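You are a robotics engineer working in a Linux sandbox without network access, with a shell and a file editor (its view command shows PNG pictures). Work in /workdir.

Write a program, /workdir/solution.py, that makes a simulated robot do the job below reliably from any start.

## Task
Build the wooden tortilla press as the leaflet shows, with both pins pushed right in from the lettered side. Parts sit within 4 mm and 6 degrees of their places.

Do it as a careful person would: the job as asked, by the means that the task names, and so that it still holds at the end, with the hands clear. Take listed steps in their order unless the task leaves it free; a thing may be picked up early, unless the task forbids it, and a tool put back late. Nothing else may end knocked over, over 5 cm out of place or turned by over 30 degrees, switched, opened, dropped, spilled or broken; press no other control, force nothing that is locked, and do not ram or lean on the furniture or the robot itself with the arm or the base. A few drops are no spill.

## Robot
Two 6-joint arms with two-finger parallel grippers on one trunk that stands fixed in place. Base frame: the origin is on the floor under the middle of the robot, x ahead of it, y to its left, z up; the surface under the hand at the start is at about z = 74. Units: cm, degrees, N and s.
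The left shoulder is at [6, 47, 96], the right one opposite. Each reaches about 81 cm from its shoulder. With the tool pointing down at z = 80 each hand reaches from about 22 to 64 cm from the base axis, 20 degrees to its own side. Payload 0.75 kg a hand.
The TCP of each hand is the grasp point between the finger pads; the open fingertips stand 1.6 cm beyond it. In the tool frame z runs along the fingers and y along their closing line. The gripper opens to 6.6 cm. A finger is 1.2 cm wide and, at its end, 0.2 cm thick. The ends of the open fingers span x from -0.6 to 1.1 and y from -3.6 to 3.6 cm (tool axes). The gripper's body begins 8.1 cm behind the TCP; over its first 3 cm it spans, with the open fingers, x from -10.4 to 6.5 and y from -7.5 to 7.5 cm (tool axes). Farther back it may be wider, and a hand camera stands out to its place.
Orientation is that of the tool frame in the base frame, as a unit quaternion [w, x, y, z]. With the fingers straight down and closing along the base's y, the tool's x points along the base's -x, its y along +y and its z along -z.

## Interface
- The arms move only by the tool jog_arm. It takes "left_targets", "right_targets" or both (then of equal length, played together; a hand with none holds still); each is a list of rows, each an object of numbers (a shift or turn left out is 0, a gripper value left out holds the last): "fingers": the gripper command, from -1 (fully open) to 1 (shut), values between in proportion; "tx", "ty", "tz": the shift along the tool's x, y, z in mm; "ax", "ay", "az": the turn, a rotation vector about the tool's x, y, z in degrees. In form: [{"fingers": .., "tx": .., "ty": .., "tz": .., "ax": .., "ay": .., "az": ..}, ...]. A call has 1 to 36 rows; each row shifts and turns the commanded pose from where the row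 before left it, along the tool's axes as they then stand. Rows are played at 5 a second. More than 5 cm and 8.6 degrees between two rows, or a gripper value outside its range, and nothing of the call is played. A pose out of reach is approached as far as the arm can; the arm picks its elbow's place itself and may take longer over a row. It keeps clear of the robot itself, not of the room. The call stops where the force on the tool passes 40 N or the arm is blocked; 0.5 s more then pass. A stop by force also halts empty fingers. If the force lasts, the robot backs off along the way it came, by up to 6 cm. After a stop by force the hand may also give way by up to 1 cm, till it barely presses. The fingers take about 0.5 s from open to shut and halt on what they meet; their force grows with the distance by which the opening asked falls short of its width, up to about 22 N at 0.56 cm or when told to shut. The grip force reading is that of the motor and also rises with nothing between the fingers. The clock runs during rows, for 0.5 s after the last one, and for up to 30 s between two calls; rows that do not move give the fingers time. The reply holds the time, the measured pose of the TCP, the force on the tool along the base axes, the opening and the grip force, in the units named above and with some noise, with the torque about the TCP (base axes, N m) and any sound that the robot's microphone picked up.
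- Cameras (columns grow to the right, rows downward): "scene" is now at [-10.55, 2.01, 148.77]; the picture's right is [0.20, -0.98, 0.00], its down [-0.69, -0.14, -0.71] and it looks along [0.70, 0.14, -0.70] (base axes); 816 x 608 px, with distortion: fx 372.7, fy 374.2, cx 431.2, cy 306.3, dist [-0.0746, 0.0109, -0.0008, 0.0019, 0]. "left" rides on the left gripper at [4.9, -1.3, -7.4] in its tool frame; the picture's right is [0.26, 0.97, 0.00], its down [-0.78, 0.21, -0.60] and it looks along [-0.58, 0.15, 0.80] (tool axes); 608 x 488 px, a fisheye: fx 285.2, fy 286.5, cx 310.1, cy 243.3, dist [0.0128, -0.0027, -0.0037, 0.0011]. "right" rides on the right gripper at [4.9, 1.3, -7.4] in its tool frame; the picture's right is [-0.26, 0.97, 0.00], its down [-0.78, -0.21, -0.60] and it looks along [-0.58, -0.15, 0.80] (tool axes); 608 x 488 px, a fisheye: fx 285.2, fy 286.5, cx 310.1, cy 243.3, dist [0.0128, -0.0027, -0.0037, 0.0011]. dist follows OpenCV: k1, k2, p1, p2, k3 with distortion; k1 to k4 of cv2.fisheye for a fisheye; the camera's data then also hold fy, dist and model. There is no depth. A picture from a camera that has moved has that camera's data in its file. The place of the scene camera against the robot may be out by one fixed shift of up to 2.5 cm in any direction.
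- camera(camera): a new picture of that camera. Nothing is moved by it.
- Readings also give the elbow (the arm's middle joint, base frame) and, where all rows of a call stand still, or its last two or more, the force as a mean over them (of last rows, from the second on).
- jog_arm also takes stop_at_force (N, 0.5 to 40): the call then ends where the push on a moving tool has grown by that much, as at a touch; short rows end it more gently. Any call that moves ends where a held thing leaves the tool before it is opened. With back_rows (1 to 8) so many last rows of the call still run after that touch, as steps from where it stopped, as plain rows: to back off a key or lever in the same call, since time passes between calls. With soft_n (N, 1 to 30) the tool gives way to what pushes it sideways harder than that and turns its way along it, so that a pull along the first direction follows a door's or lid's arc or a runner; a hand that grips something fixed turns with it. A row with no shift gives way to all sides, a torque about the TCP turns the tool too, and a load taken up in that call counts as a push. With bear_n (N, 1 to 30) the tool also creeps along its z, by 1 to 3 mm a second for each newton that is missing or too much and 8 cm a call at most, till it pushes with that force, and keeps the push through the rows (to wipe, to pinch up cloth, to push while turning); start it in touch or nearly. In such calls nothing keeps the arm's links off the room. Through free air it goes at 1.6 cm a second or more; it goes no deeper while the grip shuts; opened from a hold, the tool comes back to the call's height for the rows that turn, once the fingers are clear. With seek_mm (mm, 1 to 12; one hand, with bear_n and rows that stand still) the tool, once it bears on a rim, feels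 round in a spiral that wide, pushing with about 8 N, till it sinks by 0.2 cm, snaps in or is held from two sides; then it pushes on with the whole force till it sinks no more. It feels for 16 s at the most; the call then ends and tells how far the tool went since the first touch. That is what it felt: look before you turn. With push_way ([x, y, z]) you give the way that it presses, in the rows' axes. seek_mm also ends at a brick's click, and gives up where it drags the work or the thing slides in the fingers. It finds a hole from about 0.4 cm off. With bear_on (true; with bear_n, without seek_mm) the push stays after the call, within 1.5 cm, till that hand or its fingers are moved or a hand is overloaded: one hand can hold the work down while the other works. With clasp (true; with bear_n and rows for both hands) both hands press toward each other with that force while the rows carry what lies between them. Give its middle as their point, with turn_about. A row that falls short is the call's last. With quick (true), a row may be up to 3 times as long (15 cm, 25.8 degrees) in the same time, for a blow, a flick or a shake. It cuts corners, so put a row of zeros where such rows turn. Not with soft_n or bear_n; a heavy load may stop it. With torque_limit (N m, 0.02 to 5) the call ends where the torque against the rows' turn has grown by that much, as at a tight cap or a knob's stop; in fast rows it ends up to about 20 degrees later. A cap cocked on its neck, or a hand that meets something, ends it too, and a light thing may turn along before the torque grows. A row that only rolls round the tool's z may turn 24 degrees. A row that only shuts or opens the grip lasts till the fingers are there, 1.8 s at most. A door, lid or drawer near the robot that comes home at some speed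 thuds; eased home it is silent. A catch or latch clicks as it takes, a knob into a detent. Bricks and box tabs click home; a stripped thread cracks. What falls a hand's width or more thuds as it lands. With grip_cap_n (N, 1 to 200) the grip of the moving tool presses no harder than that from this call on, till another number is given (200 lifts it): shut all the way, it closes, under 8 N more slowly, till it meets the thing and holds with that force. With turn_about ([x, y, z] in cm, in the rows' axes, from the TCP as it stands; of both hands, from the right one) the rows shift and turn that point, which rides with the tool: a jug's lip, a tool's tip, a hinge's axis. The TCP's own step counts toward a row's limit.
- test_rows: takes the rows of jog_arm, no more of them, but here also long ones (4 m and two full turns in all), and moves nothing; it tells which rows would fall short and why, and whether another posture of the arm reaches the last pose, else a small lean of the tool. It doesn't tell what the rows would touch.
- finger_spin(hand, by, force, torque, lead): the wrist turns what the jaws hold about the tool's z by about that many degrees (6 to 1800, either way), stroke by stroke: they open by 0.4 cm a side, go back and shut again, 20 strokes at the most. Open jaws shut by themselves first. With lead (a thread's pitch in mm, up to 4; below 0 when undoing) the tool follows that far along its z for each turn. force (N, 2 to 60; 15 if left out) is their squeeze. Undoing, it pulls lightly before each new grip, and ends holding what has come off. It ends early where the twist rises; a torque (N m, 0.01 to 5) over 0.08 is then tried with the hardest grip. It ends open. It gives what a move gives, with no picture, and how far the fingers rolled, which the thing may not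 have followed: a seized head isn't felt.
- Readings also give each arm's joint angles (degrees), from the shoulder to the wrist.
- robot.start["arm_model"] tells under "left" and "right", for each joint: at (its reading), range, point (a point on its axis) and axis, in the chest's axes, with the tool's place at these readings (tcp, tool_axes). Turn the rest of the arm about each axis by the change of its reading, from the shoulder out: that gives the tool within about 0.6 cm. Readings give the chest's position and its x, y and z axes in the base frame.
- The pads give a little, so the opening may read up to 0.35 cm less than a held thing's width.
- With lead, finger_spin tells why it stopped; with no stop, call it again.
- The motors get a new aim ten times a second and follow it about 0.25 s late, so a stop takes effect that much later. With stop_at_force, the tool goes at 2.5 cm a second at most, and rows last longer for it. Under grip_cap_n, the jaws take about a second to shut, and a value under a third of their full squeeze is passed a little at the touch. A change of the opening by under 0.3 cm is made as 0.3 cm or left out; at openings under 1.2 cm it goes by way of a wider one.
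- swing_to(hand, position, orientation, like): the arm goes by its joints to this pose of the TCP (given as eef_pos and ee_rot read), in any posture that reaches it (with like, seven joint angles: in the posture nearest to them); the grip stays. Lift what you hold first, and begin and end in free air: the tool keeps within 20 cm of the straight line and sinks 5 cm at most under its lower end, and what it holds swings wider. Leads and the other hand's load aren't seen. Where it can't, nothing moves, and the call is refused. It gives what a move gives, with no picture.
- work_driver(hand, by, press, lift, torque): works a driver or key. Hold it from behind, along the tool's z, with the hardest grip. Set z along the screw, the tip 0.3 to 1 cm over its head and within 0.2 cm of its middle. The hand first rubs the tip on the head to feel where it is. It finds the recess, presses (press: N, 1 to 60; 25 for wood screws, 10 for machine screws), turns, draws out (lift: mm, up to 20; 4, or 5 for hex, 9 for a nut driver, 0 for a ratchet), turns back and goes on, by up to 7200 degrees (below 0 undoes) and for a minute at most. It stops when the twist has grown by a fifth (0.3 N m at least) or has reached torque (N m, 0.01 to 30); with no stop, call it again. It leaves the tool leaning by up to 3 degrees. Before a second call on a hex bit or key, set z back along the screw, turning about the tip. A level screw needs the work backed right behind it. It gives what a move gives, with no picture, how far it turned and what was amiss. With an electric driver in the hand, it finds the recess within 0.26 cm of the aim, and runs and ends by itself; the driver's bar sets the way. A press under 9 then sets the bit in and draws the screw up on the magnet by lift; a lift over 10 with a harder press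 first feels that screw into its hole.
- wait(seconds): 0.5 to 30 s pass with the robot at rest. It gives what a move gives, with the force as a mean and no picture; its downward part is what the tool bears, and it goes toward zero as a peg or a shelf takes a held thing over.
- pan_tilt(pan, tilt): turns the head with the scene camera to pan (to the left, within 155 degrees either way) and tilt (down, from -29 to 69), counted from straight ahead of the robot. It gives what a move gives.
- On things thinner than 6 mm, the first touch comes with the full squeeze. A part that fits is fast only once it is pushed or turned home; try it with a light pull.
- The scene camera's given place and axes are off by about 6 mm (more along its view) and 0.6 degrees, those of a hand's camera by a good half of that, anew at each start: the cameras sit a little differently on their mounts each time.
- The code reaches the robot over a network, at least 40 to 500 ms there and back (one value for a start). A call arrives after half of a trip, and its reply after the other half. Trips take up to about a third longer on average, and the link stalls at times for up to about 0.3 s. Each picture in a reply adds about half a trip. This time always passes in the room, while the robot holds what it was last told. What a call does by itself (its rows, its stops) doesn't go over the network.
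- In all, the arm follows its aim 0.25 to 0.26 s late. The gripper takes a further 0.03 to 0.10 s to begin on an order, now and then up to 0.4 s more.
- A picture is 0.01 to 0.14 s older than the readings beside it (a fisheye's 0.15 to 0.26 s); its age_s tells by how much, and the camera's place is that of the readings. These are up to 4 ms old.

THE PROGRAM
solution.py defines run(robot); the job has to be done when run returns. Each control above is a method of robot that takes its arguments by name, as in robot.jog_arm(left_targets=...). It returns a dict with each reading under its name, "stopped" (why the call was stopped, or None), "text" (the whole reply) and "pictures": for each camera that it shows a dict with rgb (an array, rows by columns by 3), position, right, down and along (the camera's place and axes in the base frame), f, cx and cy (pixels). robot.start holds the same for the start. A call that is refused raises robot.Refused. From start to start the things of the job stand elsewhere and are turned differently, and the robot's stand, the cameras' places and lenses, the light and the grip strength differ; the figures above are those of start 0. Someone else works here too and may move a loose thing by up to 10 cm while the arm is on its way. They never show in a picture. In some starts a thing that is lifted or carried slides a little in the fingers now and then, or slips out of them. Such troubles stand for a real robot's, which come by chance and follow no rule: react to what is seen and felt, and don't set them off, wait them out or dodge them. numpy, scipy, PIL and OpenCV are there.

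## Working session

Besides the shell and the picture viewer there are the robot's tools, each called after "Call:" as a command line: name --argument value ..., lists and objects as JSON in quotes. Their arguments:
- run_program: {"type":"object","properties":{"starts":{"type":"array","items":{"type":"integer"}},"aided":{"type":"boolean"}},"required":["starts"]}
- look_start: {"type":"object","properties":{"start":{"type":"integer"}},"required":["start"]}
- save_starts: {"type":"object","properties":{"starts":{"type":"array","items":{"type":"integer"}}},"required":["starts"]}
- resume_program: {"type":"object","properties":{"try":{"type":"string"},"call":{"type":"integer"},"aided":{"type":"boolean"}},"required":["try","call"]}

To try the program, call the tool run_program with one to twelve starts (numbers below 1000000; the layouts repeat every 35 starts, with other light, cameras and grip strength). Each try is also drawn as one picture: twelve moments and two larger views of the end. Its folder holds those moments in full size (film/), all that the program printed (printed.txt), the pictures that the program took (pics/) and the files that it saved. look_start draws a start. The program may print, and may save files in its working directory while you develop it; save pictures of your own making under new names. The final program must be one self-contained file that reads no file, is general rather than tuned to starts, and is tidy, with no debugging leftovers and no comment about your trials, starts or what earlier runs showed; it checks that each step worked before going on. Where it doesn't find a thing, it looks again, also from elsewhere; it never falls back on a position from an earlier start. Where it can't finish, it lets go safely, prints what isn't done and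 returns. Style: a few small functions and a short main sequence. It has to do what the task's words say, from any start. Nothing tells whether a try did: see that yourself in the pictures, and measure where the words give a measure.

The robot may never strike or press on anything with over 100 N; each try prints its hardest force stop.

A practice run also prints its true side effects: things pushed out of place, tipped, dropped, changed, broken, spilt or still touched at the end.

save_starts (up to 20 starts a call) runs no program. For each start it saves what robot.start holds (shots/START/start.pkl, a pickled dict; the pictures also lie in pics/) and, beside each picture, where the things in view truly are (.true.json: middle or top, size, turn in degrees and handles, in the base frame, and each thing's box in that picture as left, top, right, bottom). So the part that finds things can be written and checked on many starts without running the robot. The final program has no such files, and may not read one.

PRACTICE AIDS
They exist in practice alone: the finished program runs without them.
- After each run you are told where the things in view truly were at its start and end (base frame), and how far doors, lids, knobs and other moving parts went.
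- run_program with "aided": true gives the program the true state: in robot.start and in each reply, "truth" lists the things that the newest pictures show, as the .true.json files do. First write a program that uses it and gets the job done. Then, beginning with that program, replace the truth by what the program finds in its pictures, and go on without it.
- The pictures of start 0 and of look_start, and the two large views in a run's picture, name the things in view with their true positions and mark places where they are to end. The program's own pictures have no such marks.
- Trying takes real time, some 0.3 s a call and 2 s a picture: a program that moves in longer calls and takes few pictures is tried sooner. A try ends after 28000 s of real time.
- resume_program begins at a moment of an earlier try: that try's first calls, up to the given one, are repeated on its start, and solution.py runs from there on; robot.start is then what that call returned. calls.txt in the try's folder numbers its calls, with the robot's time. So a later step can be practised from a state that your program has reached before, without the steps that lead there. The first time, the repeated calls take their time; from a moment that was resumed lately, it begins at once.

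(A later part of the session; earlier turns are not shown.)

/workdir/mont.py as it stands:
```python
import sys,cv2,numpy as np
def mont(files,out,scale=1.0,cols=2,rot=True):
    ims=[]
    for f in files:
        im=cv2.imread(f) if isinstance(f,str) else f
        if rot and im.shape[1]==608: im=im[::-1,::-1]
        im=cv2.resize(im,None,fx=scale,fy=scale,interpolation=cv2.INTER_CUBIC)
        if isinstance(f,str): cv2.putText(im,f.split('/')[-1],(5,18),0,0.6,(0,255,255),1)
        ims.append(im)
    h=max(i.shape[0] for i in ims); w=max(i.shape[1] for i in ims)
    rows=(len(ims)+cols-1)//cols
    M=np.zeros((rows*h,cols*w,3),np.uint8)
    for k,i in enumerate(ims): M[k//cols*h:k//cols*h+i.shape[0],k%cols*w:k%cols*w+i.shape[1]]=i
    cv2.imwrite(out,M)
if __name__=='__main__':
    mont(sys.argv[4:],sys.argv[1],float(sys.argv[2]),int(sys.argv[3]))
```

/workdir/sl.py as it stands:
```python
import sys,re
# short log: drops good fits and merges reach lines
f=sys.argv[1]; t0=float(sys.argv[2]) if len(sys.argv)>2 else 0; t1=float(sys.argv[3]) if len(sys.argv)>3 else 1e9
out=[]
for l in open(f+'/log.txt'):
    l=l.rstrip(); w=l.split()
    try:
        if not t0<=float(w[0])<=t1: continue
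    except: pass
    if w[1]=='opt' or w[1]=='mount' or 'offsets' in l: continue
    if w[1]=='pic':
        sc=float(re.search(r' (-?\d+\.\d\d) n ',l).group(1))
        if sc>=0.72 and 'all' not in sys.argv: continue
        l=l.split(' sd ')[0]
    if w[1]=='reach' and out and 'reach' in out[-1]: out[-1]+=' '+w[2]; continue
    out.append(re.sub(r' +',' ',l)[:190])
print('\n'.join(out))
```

```bash
cd /workdir; python3 sl.py runs/015_start5 285 | cut -c1-140 | head -75; ls runs/015_start5/d | grep jpg | tail -1
```

```text
 290.7 at [ 0.24 0.2 10.09] [ 0.6 -2.2 -0.8] base [ 38.52 2.65 -86.11] [-9.95 3.09] [-10.03 -3.25]
 293.1 reach 0.28 0.16 0.11 0.17
 296.6 at [0.17 0.02 9.3 ] [ 0. -0.4 -0.4] base [ 38.56 2.7 -86.19] [-9.95 3.09] [-10.01 -3.22]
 298.7 reach 0.12 0.08
 299.8 at [0.05 0.07 9.19] [ 0.2 -0.1 -0.3] base [ 38.56 2.73 -86.19] [-9.94 3.09] [-10. -3.2]
 302.6 pic 9 tall post 0.00 n 9 e [0. 0. 0. 0. 0. 0.]
 302.6 at [0.01 0.02 7.66] [ 0.1 -0.1 -0.3] base [ 38.58 2.73 -86.17] [-9.93 3.09] [-9.99 -3.19]
 305.1 reach 0.18 0.12 0.13 0.14
 308.4 at [0.07 0.12 6.46] [ 0.3 -0.1 0. ] base [ 38.57 2.73 -86.26] [-9.93 3.09] [-9.99 -3.18]
 310.4 reach 0.14 0.07
 311.5 pic 13 tall post 0.00 n 14 e [0. 0. 0. 0. 0. 0.]
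 311.5 at [-0.05 -0.03 6.3 ] [-0.1 -0.1 -0. ] base [ 38.59 2.74 -86.23] [-9.93 3.09] [-9.99 -3.17]
 314.4 pic 15 short post 0.00 n 11 e [0. 0. 0. 0. 0. 0.]
 314.4 at [-0.13 0.03 4.84] [0.1 0.1 0.6] base [ 38.6 2.74 -86.16] [-9.93 3.09] [-9.99 -3.17]
 316.7 reach 0.11 0.10 0.09 0.12
 320.1 pic 17 short post 0.00 n 6 e [0. 0. 0. 0. 0. 0.]
 320.1 pic 17 short post 0.00 n 15 e [ 0.05 0.01 -0.05 0.03 -0.07 0. ]
 320.1 at [-0.01 -0.01 4.08] [-0.2 -0. -0. ] base [ 38.61 2.74 -86.16] [-9.93 3.09] [-9.98 -3.17]
 323.0 pic 19 short post 0.00 n 10 e [0. 0. 0. 0. 0. 0.]
 323.0 at [-0.01 -0.01 2.63] [ 0. -0.1 0.1] base [ 38.62 2.74 -86.18] [-9.93 3.09] [-9.98 -3.16]
 325.8 pic 21 short post 0.00 n 10 e [0. 0. 0. 0. 0. 0.]
 325.8 at [-0.02 0.03 1.23] [0.1 0.1 0.3] base [ 38.61 2.74 -86.22] [-9.93 3.09] [-9.99 -3.13]
 328.4 at [-0.1 -0.02 0.02] [0.1 0.2 0.4] base [ 38.61 2.73 -86.2 ] [-9.88 3.09] [-9.98 -3.12]
 334.1 pic 25 tall post 0.00 n 8 e [0. 0. 0. 0. 0. 0.]
 334.1 SEATED plate [-0.22 -0.03 0.01] [0.1 0.1 0.1]
 334.1 CHECKPOINT
 334.1 choose pin 1 0.38 right [ 47.45 -24.57 76.2 ] [-1. -0.18 0.68 15. -0. -0. ] [-9.8 -4.25 6.5 11.77 11.77 89.44]
 351.9 reach 0.18 0.04
 355.4 gripped pin 2.04 2.20
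 364.7 vantage left [ 33.08 26.3 91.25 -15.04 -19.6 -73.93]
 369.7 pic 30 pin 0.64 n 137 e [-0.03 -0.01 -0.03 0.03 -0.41 -0.07]
 369.7 at [ -0.13 -10.52 0.12] [ 0.1 -0.6 0.1] base [ 38.59 2.53 -86.08] [-9.96 -3.13]
 372.0 reach 0.20 0.18 0.19 0.08
 375.4 pic 32 pin 0.68 n 137 e [-0. -0.01 -0.02 -0.08 -0.23 -0.11]
 375.4 at [-0.02 -9.58 0.08] [-0.3 -0.4 0.3] base [ 38.65 2.47 -86.14] [-9.95 -3.13]
 378.2 pic 34 pin 0.67 n 128 e [-0. -0. -0.01 -0.01 0.15 -0.07]
 378.2 at [-0.04 -8.2 0.04] [0.1 0.1 0.2] base [ 38.69 2.45 -86.1 ] [-9.94 -3.14]
 380.5 reach 0.13 0.09 0.15 0.13
 383.8 pic 36 pin 0.66 n 123 e [ 0. -0. -0.01 -0.07 0.02 -0.02]
 383.8 at [-0.02 -7.31 0.01] [-0.1 -0.1 -0.6] base [ 38.73 2.44 -85.98] [-9.91 -3.15]
 386.6 pic 38 pin 0.66 n 112 e [ 0.01 0.01 -0.04 0.08 0.54 0.19]
 386.6 at [-0.11 -6.1 0.09] [ 0.3 -0. 0.1] base [ 38.74 2.44 -86.04] [-9.94 -3.13]
 389.4 reach 0.20 0.13 0.14 0.14
 392.8 pic 40 pin 0.57 n 91 e [-0.01 -0.01 -0.01 0.02 0.09 -0.04]
 392.8 pic 40 pin 0.60 n 91 e [ 0.09 0.04 -0.38 -0.85 4.23 0.82]
 392.8 TROUBLE the pin is not in the hand
 392.8 real s 365.10
040.jpg
```

```bash
cd /workdir; python3 - <<'E'
import cv2,numpy as np
from mont import mont
a=[cv2.imread('runs/015_start5/d/%03d.jpg'%i)[0:760,200:1100] for i in(32,33,40,39)]
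mont(a,'v/m.png',0.9,2,False)
E
```

```text
(no output)
```

View /workdir/v/m.png

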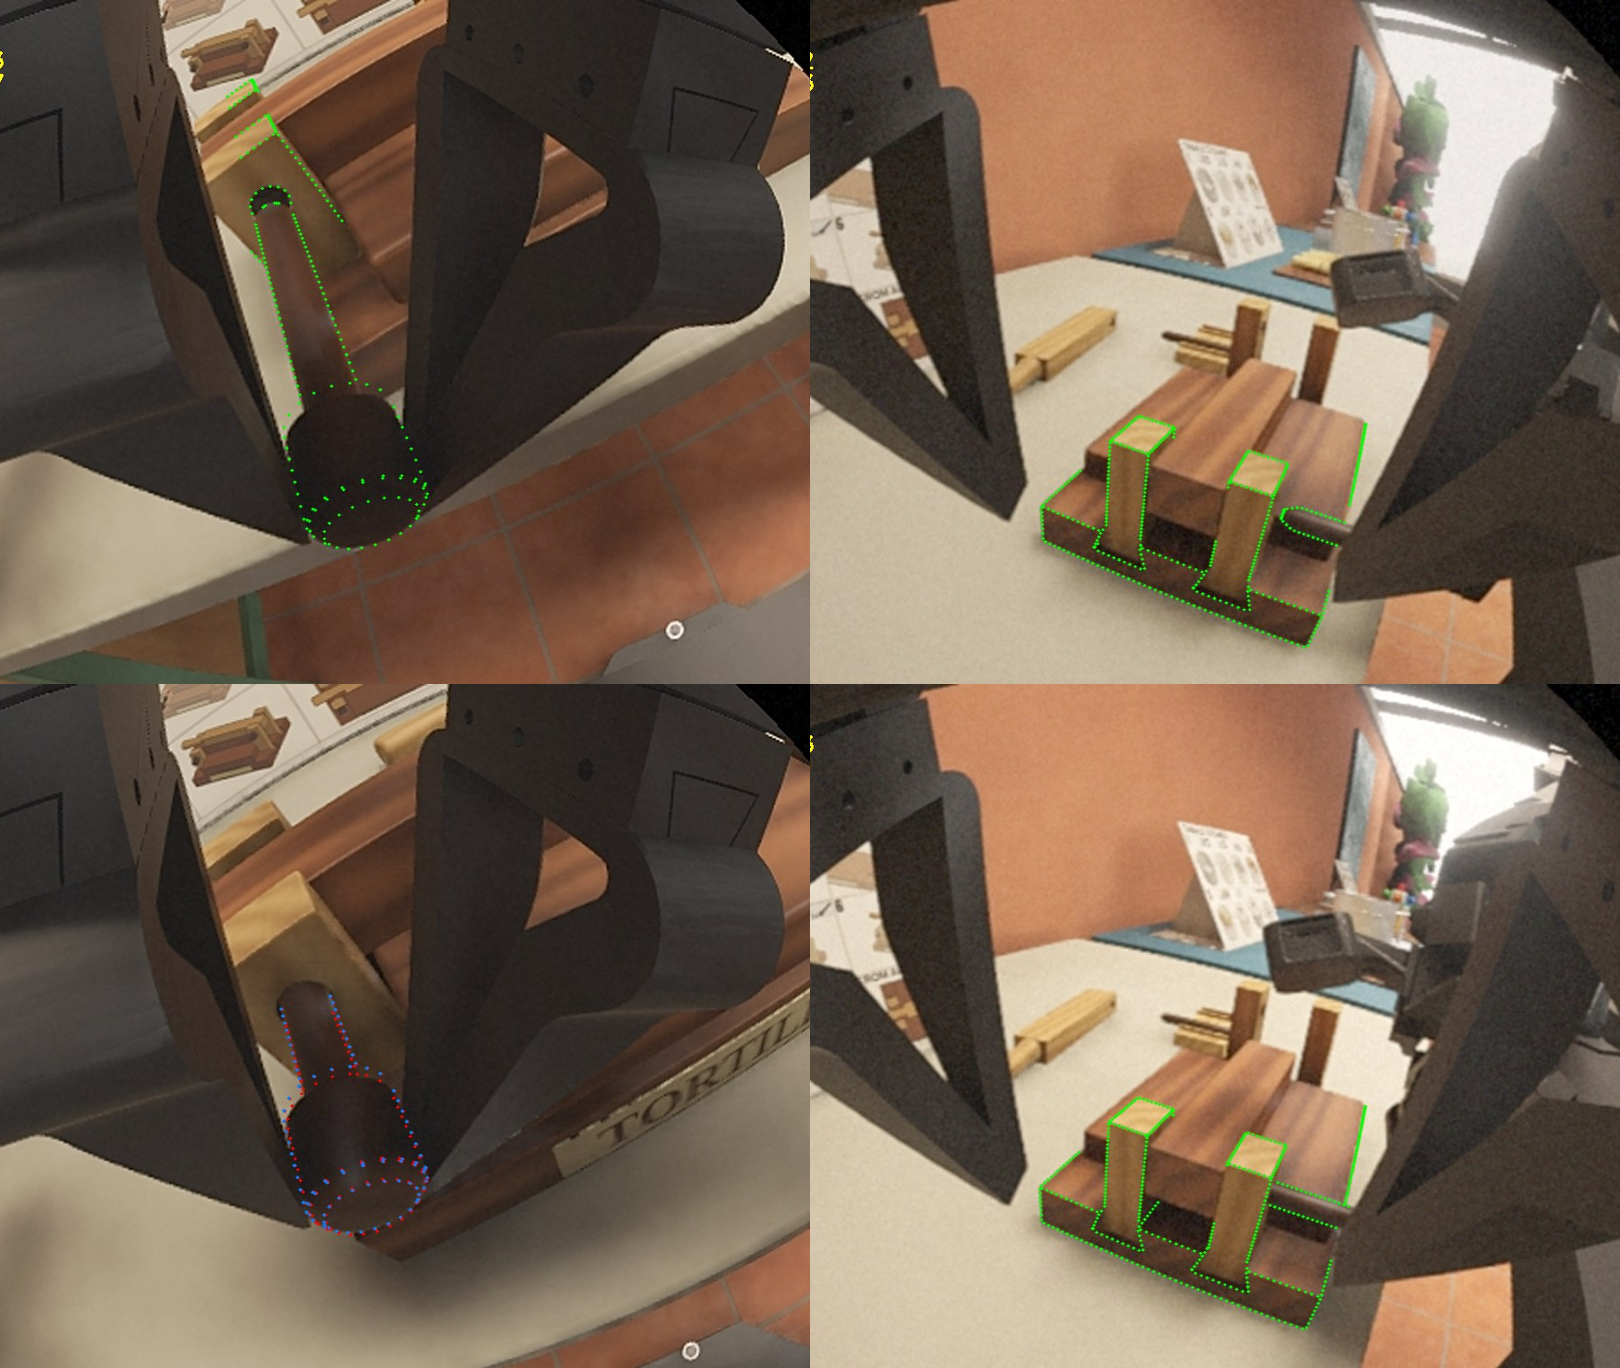

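```bash
cd /workdir; wc -l src/*.py; cat src/a_geom.py src/b_vision.py
```

```text
  197 src/a_geom.py
  133 src/b_vision.py
  122 src/c_world.py
  196 src/d_arm.py
   60 src/e_survey.py
  278 src/f_plan.py
  319 src/g_job.py
 1305 total
"""Builds the wooden tortilla press: posts, plate, pin, lever, pin.

The parts are found by their colours and outlines, and a Kalman filter keeps their places
together with the errors of the arms and cameras. Units are cm and degrees; a pose is a
4 x 4 matrix, and most functions also take stacks of poses.
"""
import cv2
import numpy as np
from numpy.linalg import inv, norm
from scipy.ndimage import grey_erosion
from scipy.spatial.distance import cdist
from scipy.spatial.transform import Rotation

TABLE = 74.0
OPEN = 6.6


class Trouble(Exception):
    """A step did not go as planned."""


# ---------------------------------------------------------------- poses

def unit(v):
    return v / (norm(v, axis=-1, keepdims=True) + 1e-12)


def pose(at=(0, 0, 0), turn=(0, 0, 0)):
    at, turn = np.broadcast_arrays(np.array(at, float), np.array(turn, float))
    T = np.zeros(at.shape[:-1] + (4, 4))
    turned = Rotation.from_rotvec(turn.reshape(-1, 3).copy(), degrees=True)
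    T[..., :3, :3] = turned.as_matrix().reshape(at.shape + (3,))
    T[..., :3, 3], T[..., 3, 3] = at, 1
    return T


def pose6(v):
    return pose(v[..., :3], v[..., 3:])


def six(T):
    """Shift and rotation vector of a pose."""
    turn = Rotation.from_matrix(T[..., :3, :3].reshape(-1, 3, 3)).as_rotvec(degrees=True)
    return np.concatenate([T[..., :3, 3], turn.reshape(T.shape[:-2] + (3,))], -1)


def about(axis, degrees):
    return pose(turn=np.multiply.outer(degrees, np.eye(3)["xyz".index(axis)]))


def on_table(x, y, yaw):
    return pose(np.stack(np.broadcast_arrays(x, y, TABLE), -1)) @ about("z", yaw)


def heading(T):
    return np.degrees(np.arctan2(T[..., 1, 0], T[..., 0, 0]))


def flat(T):
    return on_table(T[0, 3], T[1, 3], heading(T))


def put(T, points):
    return np.asarray(points, float) @ np.swapaxes(T[..., :3, :3], -1, -2) + T[..., None, :3, 3]


def between(A, B):
    """Poses along the straight way from A to B."""
    step = six(inv(A) @ B)
    count = int(max(norm(step[:3]), norm(step[3:]) / 5)) + 1
    return A @ pose6(np.outer(np.arange(1, count + 1) / count, step))


def grid(*axes):
    return np.stack(np.meshgrid(*axes, indexing="ij"), -1).reshape(-1, len(axes))


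# ---------------------------------------------------------------- shapes

def loft(x0, x1, near, far=None):
    """A convex piece between two (y, z) sections."""
    return np.array([[(x0, *p) for p in near], [(x1, *p) for p in (near if far is None else far)]], float)


def box(x0, x1, y0, y1, z0, z1):
    return loft(x0, x1, [(y0, z0), (y1, z0), (y1, z1), (y0, z1)])


def disc(radius, z=0.0, corners=20):
    angle = np.arange(corners) * 2 * np.pi / corners
    return np.c_[radius * np.cos(angle), z + radius * np.sin(angle)]


def bore(x, z, half_width):
    """The two rims of a pin hole."""
    return [(np.array([(x + a, s * half_width, b) for a, b in disc(0.69, z, 16)]), np.array([0.0, s, 0]))
            for s in (-1, 1)]


class Shape:
    """A solid of convex pieces, with points spread along its edges."""
    SHARP, ROUND, RIM = range(3)

    def __init__(self, tone, pieces, rims=(), bevel=0.0, step=0.35):
        self.tone, self.bevel = tone, bevel
        self.pieces = [p.reshape(-1, 3) for p in pieces]
        self.corners = np.vstack(self.pieces)
        self.middle = (self.corners.min(0) + self.corners.max(0)) / 2
        self.planes = np.tile([0, 0, 0, -1.0], (len(pieces), max(p.shape[1] for p in pieces) + 2, 1))
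        edges = [(a, b, out, out, self.RIM) for rim, out in rims for a, b in zip(rim, np.roll(rim, -1, 0))]
        for planes, (A, B) in zip(self.planes, pieces):
            n, A2, B2 = len(A), np.roll(A, -1, 0), np.roll(B, -1, 0)
            caps = [np.cross(C[1] - C[0], C[2] - C[0]) for C in (A, B)]
            out, on = unit(np.vstack([np.cross(A2 - A, B - A), *caps])), np.vstack([A, A[0], B[0]])
            out *= np.sign(((on - (A + B).mean(0) / 2) * out).sum(1))[:, None]
            planes[:n + 2] = np.c_[out, -(out * on).sum(1)]
            for i in range(n):
                edges += [(A[i], A2[i], out[i], out[n], self.SHARP), (B[i], B2[i], out[i], out[n + 1], self.SHARP),
                          (A[i], B[i], out[(i - 1) % n], out[i], self.ROUND if n > 8 else self.SHARP)]
        self.spread_points(edges, step)

    def spread_points(self, edges, step):
        """Samples the edges and drops the seams between pieces."""
        counts = [max(1, round(norm(e[1] - e[0]) / step)) for e in edges]
        a, b, face1, face2, kind = (np.repeat(v, counts, 0) for v in map(np.array, zip(*edges)))
        points = a + (b - a) * np.concatenate([(np.arange(c) + 0.5) / c for c in counts])[:, None]
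        along = unit(b - a)
        fill = np.mean([self.inside(points + 0.02 * (np.cos(t) * face1 + np.sin(t) * np.cross(along, face1)))
                        for t in (np.arange(24) + 0.5) * np.pi / 12], 0)
        keep = (kind == self.RIM) | np.where(kind == self.ROUND, fill < 0.55, (abs(fill - 0.5) > 0.1) & (fill < 0.9))
        self.points, self.along, self.face1, self.face2, self.kind, self.hollow = (
            v[keep] for v in (points, along, face1, face2, kind, fill > 0.55))

    def inside(self, points):
        return ((self.planes[..., :3] @ points.T + self.planes[..., 3:]).max(1) < 0).any(0)

    def hides(self, eye, points, shrink=0.02):
        """Which points lie behind the solid, seen from the eye."""
        rate = self.planes[..., :3] @ (points - eye).T
        rate = np.where(abs(rate) < 1e-9, 1e-9, rate)
        t = -(self.planes[..., :3] @ eye + self.planes[..., 3] + shrink)[..., None] / rate
        return (np.where(rate < 0, t, 0).max(1).clip(0) < np.where(rate > 0, t, 1).min(1).clip(None, 1)).any(0)

    def seen(self, eye):
        """The edge points that the eye sees: places, directions, outward ways, and which are on the contour."""
        ray = unit(eye - self.points)
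        lit1, lit2 = (self.face1 * ray).sum(1), (self.face2 * ray).sum(1)
        sharp, contour = self.kind == self.SHARP, (lit1 * lit2 < 0) & ~self.hollow
        ok = np.where(self.kind == self.ROUND, contour, np.maximum(lit1, lit2) > 0.12) | self.hollow & sharp
        ok[ok] = ~self.hides(eye, self.points[ok])
        corner = (self.face1 + self.face2) / (1 + (self.face1 * self.face2).sum(1))[:, None]
        out = unit(np.cross(self.along, ray))
        out *= np.where((corner * out).sum(1) < 0, -1, 1)[:, None]
        rounding = (np.where(contour[:, None], out, unit(corner)) - corner) * (sharp & ~self.hollow)[:, None]
        return (self.points + self.bevel * rounding)[ok], self.along[ok], out[ok], contour[ok]


def base_shape():
    pieces = [box(-12, 12, -8.5, 8.5, 0, 1.2), box(-8.2, 8.2, -8.5, 8.5, 1.2, 2.8)]
    for x0, x1 in (-12, -8.2), (8.2, 12):
        pieces.append(loft(x0, x1, [(-1.45, 1.2), (1.45, 1.2), (1.95, 2.8), (-1.95, 2.8)]))
        pieces += [loft(x0, x1, [(s * 4.85, 1.2), (s * 8.5, 1.2), (s * 8.5, 2.8), (s * 4.35, 2.8)]) for s in (-1, 1)]
    return Shape("dark", pieces)


def post_shape(height):
    foot = loft(-1.6, 1.6, [(-1.6, 0), (1.6, 0), (1.1, 1.6), (-1.1, 1.6)])
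    return Shape("light", [foot, box(-1.6, 1.6, -1.1, 1.1, 1.6, height)], bore(0, height - 2, 1.1), 0.04, 0.25)


def finger_shape(opening, sections):
    """Both fingers in the tool frame, from sections (z, x from, x to, thickness)."""
    pieces = []
    for s in -1, 1:
        rings = [[(x, s * (opening / 2 + y), z) for x, y in ((x0, 0), (x1, 0), (x1, thick), (x0, thick))]
                 for z, x0, x1, thick in sections]
        pieces += [np.array(pair) for pair in zip(rings, rings[1:])]
    return Shape("black", pieces, step=0.25)


FINGER = [(1.58, -0.11, 0.89, 0.09), (-2, -0.73, 1.83, 0.92), (-4, -1.2, 2.6, 3.6), (-8, -2, 2.6, 3.6)]
GRIPPER = Shape("black", [box(-4, 6.5, -7.5, 7.5, -12, -7), box(-4, 4, -4, 4, -24, -12)], step=9)
SHAPES = {
    "base": base_shape(),
    "short post": post_shape(7.3),
    "tall post": post_shape(10.1),
    "plate": Shape("dark", [box(-8, 8, -8, 8, 0, 2.2), box(-11.4, 6, -1.95, 1.95, 2.2, 5.2)],
                   bore(-9.8, 3.7, 1.95), 0.12),
    "lever": Shape("light", [box(-5.8, 12.95, -1.95, 1.95, 0, 2.6), loft(-12.95, -5.8, disc(1.14, 1.3))],
                   bore(11.35, 1.3, 1.95), 0.03),
    "pin": Shape("dark", [loft(-2.3, -2.05, disc(0.85), disc(1.1)), loft(-2.05, 0, disc(1.1)),
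                          loft(0, 8.3, disc(0.6)), loft(8.3, 9, disc(0.6), disc(0.28))], (), 0.03, 0.25),
    "pin rest": Shape("light", [box(-5.5, 5.5, -3, 3, 0, 1.6)]),
    "leaflet": Shape("paper", [np.array([[(x, y, z) for x, z in ((0, 0), (0.3, 0), (13.7, 26.5), (13.4, 26.5))]
                                         for y in (-21, 21)], float)], step=1),
}
MASS = {"plate": 0.46, "lever": 0.14, "tall post": 0.045, "short post": 0.035, "pin": 0.015}


# ---------------------------------------------------------------- pictures

def sample(image, pixels):
    flat = pixels.reshape(-1, pixels.shape[-2], 2).astype(np.float32)
    values = cv2.remap(image, flat, None, cv2.INTER_LINEAR, borderMode=cv2.BORDER_REPLICATE)
    return values.reshape(pixels.shape[:-1] + image.shape[2:])


def step_up(x):
    return 0.5 + 0.5 * np.tanh(x)


class Picture:
    """A picture with its lens, and maps of the tones that the things have against the table's colour."""

    def __init__(self, data, table_colour=None):
        self.data, self.size = data, np.array(data["rgb"].shape[1::-1])
        self.pose = pose(data["position"])
        self.pose[:3, :3] = Rotation.from_matrix(np.c_[data["right"], data["down"], data["along"]]).as_matrix()
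        rgb = cv2.GaussianBlur(data["rgb"].astype(np.float32), (0, 0), 0.6)
        self.colours = rgb @ np.float32([[1 / 3, 2, 0], [1 / 3, -2, 2], [1 / 3, 0, -2]])
        logs = np.log(cv2.GaussianBlur(rgb, (0, 0), 0.6) + 4) @ np.float32([[1, 0, 0], [-1, 1, 1], [0, -1, 0]])
        self.table_colour = self.find_table_colour(logs) if table_colour is None else table_colour
        red, yellow, bright = np.moveaxis(logs - self.table_colour, -1, 0)
        wood, dark = step_up((red + yellow - 0.24) / 0.08), step_up((red - yellow - 0.06) / 0.06)
        grey = (1 - wood) * step_up((red + yellow + 0.3) / 0.04) * step_up((bright + 0.9) / 0.1)
        paper = step_up((-red - yellow - 0.08) / 0.03)
        self.tones = {"dark": wood * dark, "light": wood * (1 - dark), "paper": grey * paper,
                      "table": grey * (1 - paper), "black": (1 - wood) * step_up((-bright - 1.1) / 0.2)}

    def find_table_colour(self, logs):
        points = put(inv(self.pose), grid(np.arange(36, 64), np.arange(-35, 45), [TABLE]))
        values = sample(logs, self.pixels(points[self.shows(points)]))
        return np.median(values[values[:, 2] > np.percentile(values[:, 2], 65)], 0)

    def pixels(self, points):
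        """Where points (camera frame) lie in the picture."""
        k, (x, y, z) = self.data["dist"], np.moveaxis(points, -1, 0)
        if self.data["model"] == "fisheye":
            r = np.hypot(x, y) + 1e-9
            angle = np.arctan2(r, z)
            scale = angle * np.polyval([*k[3::-1], 1], angle ** 2) / r
            u, v = x * scale, y * scale
        else:
            x, y = x / z, y / z
            r2 = x * x + y * y
            scale = np.polyval([k[4], k[1], k[0], 1], r2) + 2 * (k[2] * y + k[3] * x)
            u, v = x * scale + k[3] * r2, y * scale + k[2] * r2
        return np.stack([u * self.data["f"] + self.data["cx"], v * self.data["fy"] + self.data["cy"]], -1)

    def shows(self, points, others=()):
        """Which points are in the picture and not behind the other (shape, pose) pairs."""
        pixels = self.pixels(points)
        ok = ((pixels > 4) & (pixels < self.size - 5)).all(-1) & (points[..., 2] > 0.5 * norm(points, axis=-1))
        for shape, T in others:
            ok[ok] = ~shape.hides(inv(T)[:3, 3], put(inv(T), points[ok]), -0.1)
        return ok

    def outline(self, shape, T, others):
        """The visible edge points of a shape at T: pixels, normals, and pixels moved per cm and degree."""
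        points, along, _, contour = shape.seen(inv(T)[:3, 3])
        ok = self.shows(put(T, points), others)
        if shape.tone == "black":
            ok &= contour & (points[:, 2] > FINGER[1][0] + 0.05)
        points, along = points[ok], along[ok]
        pixels = self.pixels(put(T, points))
        rates = np.stack([self.pixels(put(T, points + 1e-3 * e)) - pixels for e in np.eye(3)], -1) / 1e-3
        normals = unit(np.einsum("nij,nj->ni", rates, along))[:, ::-1] * (1, -1)
        shift = np.einsum("ni,nij->nj", normals, rates)
        return pixels, normals, np.c_[shift, np.radians(np.cross(points, shift))]

    def edges_near(self, pixels, normals, reach):
        """Offsets and strengths of the colour steps along each normal."""
        steps = np.arange(-reach - 1, reach + 1.01, 0.5)
        line, side = pixels[:, None] + steps[:, None] * normals[:, None], normals[:, None, ::-1] * (1.2, -1.2)
        colours = sum(sample(self.colours, line + s * side) for s in (-1, 0, 1)) / 3
        slope = norm(colours[:, 2:] - colours[:, :-2], axis=2)
        a, b, c = slope[:, :-2], slope[:, 1:-1], slope[:, 2:]
        strength = np.clip(b / (0.15 * colours[:, 2:-2, 0] + 4) - 0.15, 0, 1) ** 1.5
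        return steps[2:-2] + 0.25 * np.clip((a - c) / (a - 2 * b + c - 1e-6), -1, 1), strength * (b > a) * (b >= c)

    def contrast(self, shape, poses, others=(), band=4.0):
        """For poses near the first one: how well the shape's tone ends at its contour (1 at best)."""
        eye = inv(poses[0])[:3, 3]
        points, _, out, contour = shape.seen(eye)
        out = out * band / self.data["f"] * norm(points - eye, axis=1)[:, None]
        ok = contour & self.shows(put(poses[0], points), others)
        ok[ok] = ~shape.hides(eye, (eye + 3 * (points + out - eye))[ok])
        ok = np.flatnonzero(ok)[::ok.sum() // 70 + 1]
        if len(ok) < 6:
            return np.zeros(len(poses))
        inner, outer = (sample(self.tones[shape.tone], self.pixels(put(poses, (points + s * out)[ok])))
                        for s in (-1, 1))
        return (inner - outer).mean(1)


def snap(picture, shape, T, prior, others, error, spreads):
    """Draws a shape's edges onto the picture's. Gives the score, the error of T and its covariance."""
    weight = inv(prior)
    for spread in spreads:
        pixels, normals, rates = picture.outline(shape, T @ pose6(error), others)
        if len(pixels) < 15:
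            return 0.0, error, prior
        offsets, strengths = picture.edges_near(pixels, normals, int(2.5 * spread + 1))
        step = np.zeros(6)
        for _ in range(5):
            misses = offsets - (rates @ step)[:, None]
            shares = strengths * np.exp(-0.5 * (misses / spread) ** 2)
            shares /= shares.sum(1, keepdims=True) + 0.05
            information = rates.T @ (rates * shares.sum(1)[:, None]) / (2 * spread ** 2) + weight
            pull = rates.T @ (shares * misses).sum(1) / (2 * spread ** 2) - weight @ (error + step)
            step += np.linalg.solve(information, pull)
        error = six(pose6(error) @ pose6(step))
    return shares.sum(1).mean() - 0.002 * error @ weight @ error, error, inv(information)


def fit(picture, shape, T, prior, others=()):
    """The best match of a shape that is expected at T (camera frame) with this covariance."""
    rates = picture.outline(shape, T, others)[2]
    doubt = np.sqrt(np.einsum("ni,ij,nj->", rates, prior, rates) / max(len(rates), 1))
    seeds = np.zeros((1, 6))
    if doubt > 3.5:
        random, root = np.random.default_rng(0), np.linalg.cholesky(prior).T
        for scale, band, keep in (1.2, 6, 40), (0.3, 4, 20), (0.1, 3, 4):
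            draws = seeds[random.integers(len(seeds), size=1500)] + scale * random.normal(size=(1500, 6)) @ root
            scores = picture.contrast(shape, T @ pose6(np.vstack([np.zeros(6), draws])), others, band)[1:]
            seeds = draws[np.argsort(0.003 * ((draws @ inv(root)) ** 2).sum(1) - scores)[:keep]]
        seeds = np.vstack([np.zeros(6), seeds])
    tries = [snap(picture, shape, T, prior, others, seed, spreads) for i, seed in enumerate(seeds)
             for spreads in ((2.5, 1.5, 1), (6, 4, 2.5, 1.5, 1))[:2 if i < 2 else 1]]
    return snap(picture, shape, T, prior, others, max(tries, key=lambda t: t[0])[1], (1, 0.8))
```

```bash
cd /workdir; cat src/c_world.py src/d_arm.py
```

```text
# ---------------------------------------------------------------- what is where

class Belief:
    """A Kalman filter over small errors, six numbers to a block."""

    def __init__(self):
        self.x, self.P = np.zeros(0), np.zeros((0, 0))

    def block(self, sigma):
        self.x, self.P = np.pad(self.x, (0, 6)), np.pad(self.P, (0, 6))
        block = slice(len(self.x) - 6, len(self.x))
        self.loosen(block, sigma)
        return block

    def loosen(self, block, sigma):
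        self.P[block, block] += np.diag(np.square(sigma))

    def fade(self, block, sigma, keep=0.0):
        """Forgets all but a share of what is known about a block."""
        self.x[block] *= keep
        self.P[block] *= keep
        self.P[:, block] *= keep
        self.loosen(block, np.multiply(sigma, np.sqrt(1 - keep ** 2)))

    def expect(self, pose_of):
        """A pose that depends on the state, its Jacobian and its covariance."""
        T = pose_of(self.x)
        J = six(inv(T) @ pose_of(self.x + 1e-3 * np.eye(len(self.x)))).T / 1e-3
        return T, J, J @ self.P @ J.T + np.diag(np.square([0.02] * 3 + [0.1] * 3))

    def learn(self, J, prior, error, covariance):
        gain = self.P @ J.T @ inv(prior)
        self.x += gain @ error
        self.P += gain @ (covariance - prior) @ gain.T


def lying(shift, turn):
    """The doubt about a thing that rests on a level surface."""
    return np.array([shift, shift, 0.03, 0.15, 0.15, turn])


class Thing:
    """A thing that is on the table, on another thing or in a hand."""

    def __init__(self, belief, kind):
        self.belief, self.kind, self.shape = belief, kind, SHAPES[kind]
        self.block = belief.block(np.zeros(6))
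        self.carrier = self.anchor = self.pivot = None

    def settle(self, T, sigma, carrier=None, pivot=None):
        """Takes the thing to be at T; its doubt is about the pivot, in the carrier's axes."""
        self.carrier, self.anchor = carrier, T if carrier is None else inv(carrier.pose()) @ T
        self.pivot = pose(self.anchor[:3, 3] if pivot is None else pivot)
        self.belief.fade(self.block, sigma)

    def loosen(self, sigma):
        self.belief.loosen(self.block, sigma)

    def pose(self, x=None):
        x = self.belief.x if x is None else x
        T = self.pivot @ pose6(x[..., self.block]) @ inv(self.pivot) @ self.anchor
        return T if self.carrier is None else self.carrier.pose(x) @ T

    def pieces(self):
        """The room that the thing takes up, as convex pieces."""
        steps = [box(0.5 * z - 0.5, 20, -21, 21, 0, z).reshape(-1, 3) for z in np.arange(1.5, 28, 1.5)]
        T = self.pose()
        return [put(T, piece) for piece in (steps if self.kind == "leaflet" else self.shape.pieces)]


class View:
    """A picture in which things can be measured; eye_of gives the camera's pose for a state."""

    def __init__(self, world, picture, eye_of, screens=()):
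        self.world, self.picture, self.eye_of, self.screens = world, picture, eye_of, list(screens)
        dbg.view(self)  #D

    def eye(self):
        return self.eye_of(self.world.belief.x)

    def others(self, *without):
        to_eye = inv(self.eye())
        return self.screens + [(t.shape, to_eye @ t.pose()) for t in self.world.known() if t not in without]

    def share_seen(self, thing):
        T = inv(self.eye()) @ thing.pose()
        return self.picture.shows(put(T, thing.shape.seen(inv(T)[:3, 3])[0]), self.others(thing)).mean()

    def measure(self, thing, enough=0.7):
        """Fits the thing near where it is expected, and learns from the fit if it is good."""
        belief = self.world.belief
        T, J, prior = belief.expect(lambda x: inv(self.eye_of(x)) @ thing.pose(x))
        score, error, covariance = fit(self.picture, thing.shape, T, prior, self.others(thing))
        dbg.fitted(self, thing, T, error, covariance, score, enough)  #D
        if score >= enough:
            belief.learn(J, prior, error, covariance)
        return score >= enough


class Relief:
    """A height map of convex pieces on the table, widened by a margin."""
    CELL, CORNER, CELLS = 0.25, np.array([0, -90]), (440, 720)
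    PLATFORM = box(0, 18.5, -89, 89, 0, 83).reshape(-1, 3)

    def __init__(self, pieces, margin):
        self.map = np.full(self.CELLS, TABLE, np.float32)
        for piece in sorted([self.PLATFORM, *pieces], key=lambda p: p[:, 2].max()):
            hull = cv2.convexHull(np.int32((piece[:, :2] - self.CORNER) / self.CELL)[:, ::-1].copy())
            cv2.fillConvexPoly(self.map, hull, piece[:, 2].max() + margin / 2)
        size = 2 * round(margin / self.CELL) + 1
        self.map = cv2.dilate(self.map, cv2.getStructuringElement(cv2.MORPH_ELLIPSE, (size, size)))

    def height(self, points):
        cells = np.clip(np.int32((points[..., :2] - self.CORNER) / self.CELL), 0, np.subtract(self.CELLS, 1))
        return self.map[cells[..., 0], cells[..., 1]]

    def gap(self, poses, points):
        """How far the lowest of the points stays above the map, for each pose."""
        points = put(poses, points)
        return (points[..., 2] - self.height(points)).min(-1)


# ---------------------------------------------------------------- arms

UPPER, FORE, HAND, BEND = 30.6, 30.0, 20.0, 11.23
LIMITS = np.array([[-170, -80, 12, -170, 5, -173], [170, 81, 160, 170, 124, 173]])
DOWN = about("y", 180)


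def forward(side, q):
    """The tool's pose for waist, shoulder, elbow, roll, pitch and spin."""
    T = pose((6, 47 * side, 96))
    for length, axis, angle in zip((0, 0, UPPER, FORE, 0, HAND), "zyyzyz", np.moveaxis(q, -1, 0)):
        T = T @ pose((0, 0, length)) @ about(axis, angle)
    return T


def backward(side, T):
    """The joints for a tool pose; the elbow is straight where the pose is out of reach."""
    x, y, z = np.moveaxis(T[..., :3, 3] - HAND * T[..., :3, 2] - (6, 47 * side, 96), -1, 0)
    elbow = np.arccos(np.clip((x * x + y * y + z * z - UPPER ** 2 - FORE ** 2) / (2 * UPPER * FORE), -1, 1))
    shoulder = np.arctan2(np.hypot(x, y), z) - np.arctan2(FORE * np.sin(elbow), UPPER + FORE * np.cos(elbow))
    waist, shoulder, elbow = np.degrees([np.arctan2(y, x), shoulder, elbow])
    R = about("y", -shoulder - elbow) @ about("z", -waist) @ T
    wrist = [np.arctan2(R[..., 1, 2], R[..., 0, 2]), np.arccos(R[..., 2, 2].clip(-1, 1)),
             np.arctan2(R[..., 2, 1], -R[..., 2, 0])]
    return np.stack([waist, shoulder, elbow, *np.degrees(wrist)], -1)


def radii(q):
    """How far out the elbow, the wrist and the tool are."""
    _, shoulder, elbow, roll, pitch, _ = np.radians(np.moveaxis(q, -1, 0))
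    hand = np.sin(shoulder + elbow) * np.cos(pitch) + np.cos(shoulder + elbow) * np.sin(pitch) * np.cos(roll)
    return np.cumsum([UPPER * np.sin(shoulder), FORE * np.sin(shoulder + elbow), HAND * hand], 0)


def strain(q, mass=0.0):
    """A cost that grows toward the limits of the joints and of the shoulder's strength, and is infinite beyond."""
    elbow, wrist, tool = radii(q)
    moment = 0.9 * (elbow + wrist) + (0.4 + mass) * tool
    room = np.stack([q[..., 2] - 14, 150 - q[..., 2], 80 - q[..., 1], 110 - abs(q[..., 3]),
                     q[..., 4] - 12, 118 - q[..., 4], 168 - abs(q[..., 5]), 1.3 * (122 - moment)], -1)
    return np.where(room.min(-1) > 0, (np.clip(1 - room / 22, 0, 1) ** 2).sum(-1), np.inf)


def hand_points(opening):
    """Points on the outside of the gripper, in the tool frame."""
    fingers = [(x, s * (opening / 2 + y), z) for s in (-1, 1) for z in np.linspace(1.6, -8, 9)
               for x in (0.17 * z - 0.4, 0.4, 1.3 - 0.25 * max(z, -5)) for y in (0, min(1.1 - 0.55 * z, 3.8))]
    body = grid(np.linspace(-10.4, 6.5, 9), np.linspace(-7.5, 7.5, 8), [-8.1])
    back = grid([-10.4, -2, 6.5], [-7.5, -2.5, 2.5, 7.5], [-11.1, -14])
    return np.vstack([fingers, body, back])


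class Arm:
    """One arm with its camera. Poses are the true ones, as far as the filter knows them."""
    SLACK = np.array([0.15, 0.15, 0.15, 0.45, 0.45, 0.45])

    def __init__(self, world, name):
        self.world, self.robot, self.belief, self.name = world, world.robot, world.belief, name
        self.side = 1 if name == "left" else -1
        self.offsets = self.belief.block([1, 0.8, 0.85, 2.4, 1.7, 2.2])
        self.slack = self.belief.block(self.SLACK)
        self.drift, self.bias, self.load = np.zeros(6), np.zeros((2, 6)), None
        self.mass = 0.0
        self.read(self.robot.start)
        self.aim, self.unsure = self.q - self.lag(self.q), True
        self.find_mount(Picture(self.robot.start["pictures"][name]))

    def read(self, reply):
        q = np.array(reply[self.name + "_joint angles"])[[0, 1, 3, 4, 5, 6]]
        q = q * [-self.side, 1, 1, -self.side, 1, -self.side] + [0, BEND, -BEND, 0, 0, 0]
        places = forward(self.side, q + np.vstack([np.zeros(6), 0.1 * np.eye(6)]))[:, :3, 3]
        J = (places[1:] - places[0]).T / 0.1
        self.q = q + J.T @ np.linalg.solve(J @ J.T + 0.2 * np.eye(3), reply[self.name + "_eef_pos"] - places[0])
        self.opening = reply[self.name + "_gripper_width"]

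    def find_mount(self, picture):
        """Finds the camera's place on the gripper from the fingertips in a picture."""
        self.table_colour = picture.table_colour
        T = inv(picture.pose) @ forward(self.side, self.q)
        prior = np.diag(np.square([0.3, 0.3, 0.4, 0.05, 0.05, 0.05]))
        score, error, _ = fit(picture, finger_shape(self.opening, FINGER[:2]), T, prior)
        dbg.log(self.name, "mount", score, error)  #D
        self.mount = inv(T @ pose(error[:3] * (score > 0.7)))

    def pose(self, x=None):
        x = self.belief.x if x is None else x
        return forward(self.side, self.q + x[..., self.offsets]) @ pose6(x[..., self.slack])

    def joints(self, T):
        """The readings at which the tool is at T."""
        return backward(self.side, T @ inv(pose6(self.belief.x[self.slack]))) - self.belief.x[self.offsets]

    def other(self):
        return self.world.arms[self.side > 0]

    def solids(self, T):
        """What the hand hides things with, at the tool pose T."""
        return [(finger_shape(min(self.opening + 0.55, OPEN), FINGER), T), (GRIPPER, T)]

    def look(self):
        picture = Picture(dbg.truth(self.robot.camera(camera=self.name))["pictures"][self.name], self.table_colour)
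        other = self.other().solids(inv(self.pose() @ self.mount) @ self.other().pose())
        return View(self.world, picture, lambda x: self.pose(x) @ self.mount, self.solids(inv(self.mount))[:1] + other)

    def lag(self, q):
        """Reading less command of each joint: friction and sag, for the way in which it last went."""
        upper, fore = np.sin(np.radians([q[1], q[1] + q[2]]))
        rising = [-0.12, -0.1 + 0.36 * upper + 0.22 * fore, 0.15, -0.15, -0.17, -0.1] + self.bias[1]
        falling = [0.13, 0.22 + 1.44 * upper + 0.96 * fore, 0.68, 0.12, 0.27, 0.1] + self.bias[0]
        elbow, _, tool = radii(q)
        sag = self.mass * np.array([0, 0.045 * tool, 0.05 * (tool - elbow), 0, 0, 0])
        return falling + (rising - falling) * (self.drift + 1) / 2 + sag

    def play(self, rows):
        for start in range(0, len(rows), 36):
            reply = self.robot.jog_arm(**{self.name + "_targets": rows[start:start + 36]})
            before = self.q
            self.read(reply)
            self.belief.fade(self.slack, self.SLACK, 0.93 * np.exp(-abs(self.q - before).max() / 25))
            dbg.moved(self, reply)  #D
            if reply["stopped"]:
                self.aim, self.unsure = self.q, True
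                raise Trouble(f"the {self.name} arm was stopped: {reply['stopped']}")

    def follow(self, way, speed, free=True):
        """Goes through these joint readings, at most speed cm a row, and makes up for the joints' lag."""
        way = np.vstack([self.q, way.clip(*LIMITS)])
        tools = forward(self.side, way)
        steps = six(inv(tools[:-1]) @ tools[1:])
        lengths = np.maximum(norm(steps[:, :3], axis=1), abs(np.diff(way, axis=0)).max(1) / 2) + 1e-6
        marks = np.r_[0, np.cumsum(lengths)]
        ramp = np.arange(1, int(marks[-1] / speed + 0.7 * min(marks[-1], 4)) + 2)
        pace = np.cumsum(np.minimum(np.minimum(ramp, ramp[::-1]), 3))
        rows, last = [], self.q
        for q in np.array([np.interp(pace / pace[-1] * marks[-1], marks, joint) for joint in way.T]).T:
            self.drift = np.clip(self.drift + (q - last) / 0.08, -1, 1)
            last, before, self.aim = q, forward(self.side, self.aim), q - self.lag(q)
            step = six(inv(before) @ forward(self.side, self.aim))
            parts = int(max(norm(step[:3]) / 4.8, norm(step[3:]) / 8.3)) + 1
            stops = before @ pose6(np.outer(np.arange(parts + 1) / parts, step))
            rows += [dict(zip(("tx", "ty", "tz", "ax", "ay", "az"), map(float, row * (10, 10, 10, 1, 1, 1))))
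                     for row in six(inv(stops[:-1]) @ stops[1:])]
        self.play(rows + [{"tx": 0.0}])
        dbg.followed(self, last, free)  #D
        if abs(self.q - last).max() > 6:
            self.unsure = True
            raise Trouble(f"the {self.name} arm did not get there")
        if free:
            self.bias += np.array([self.drift == -1, self.drift == 1]) * 0.4 * np.clip(self.q - last, -1, 1)

    def slide(self, T, speed=1.0, free=True):
        """A straight move."""
        self.follow(self.joints(between(self.pose(), T)), speed, free)

    def reach(self, T, within=0.12, point=(0, 0, 0), tries=5):
        """A straight move, repeated till a point of the tool is this near its place."""
        for _ in range(tries):
            self.slide(T)
            miss = norm(put(T, [point]) - put(self.pose(), [point]))
            dbg.log("    reach", miss)  #D
            if miss < within:
                return

    def hull(self):
        """Points on the gripper and on what it holds."""
        points = hand_points(self.opening)
        if self.load is None:
            return points
        shape = self.load.shape
        return np.vstack([points, put(inv(self.pose()) @ self.load.pose(), [*shape.points[::6], *shape.corners])])

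    def travel(self, T):
        """Goes up, over whatever stands in the way, and down to T."""
        here, hull, relief = self.pose(), self.hull(), self.world.relief(1.5, self.load)
        for level in np.arange(min(here[2, 3], T[2, 3]), 120, 1.5):
            up, down = (self.joints(between(P, pose((0, 0, max(level - P[2, 3], 0))) @ P)) for P in (here, T))
            across = np.linspace(up[-1], down[-1], 40).clip(*LIMITS)
            if relief.gap(forward(self.side, across + self.belief.x[self.offsets]), hull).min() > 1:
                break
        self.follow(np.vstack([up, across, down[::-1], self.joints(T)]), 3.5 if self.load is None else 2.5)

    def grip(self, opening):
        self.play([{"fingers": float(np.clip(1 - 2 * opening / OPEN, -1, 1))}, {"tx": 0.0}])

    def park(self):
        """Goes out of the way; a swing there also makes the commanded pose known."""
        T = pose((30, 55 * self.side, 105)) @ DOWN
        if norm(self.pose()[:3, 3] - T[:3, 3]) > 4:
            self.travel(T)
        if self.unsure:
            aim = forward(self.side, self.aim)
            turn = np.roll(Rotation.from_matrix(aim[:3, :3]).as_quat(), 1)
            self.read(self.robot.swing_to(hand=self.name, position=aim[:3, 3].tolist(), orientation=turn.tolist()))
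            self.bias[:], self.unsure = 0, False
```

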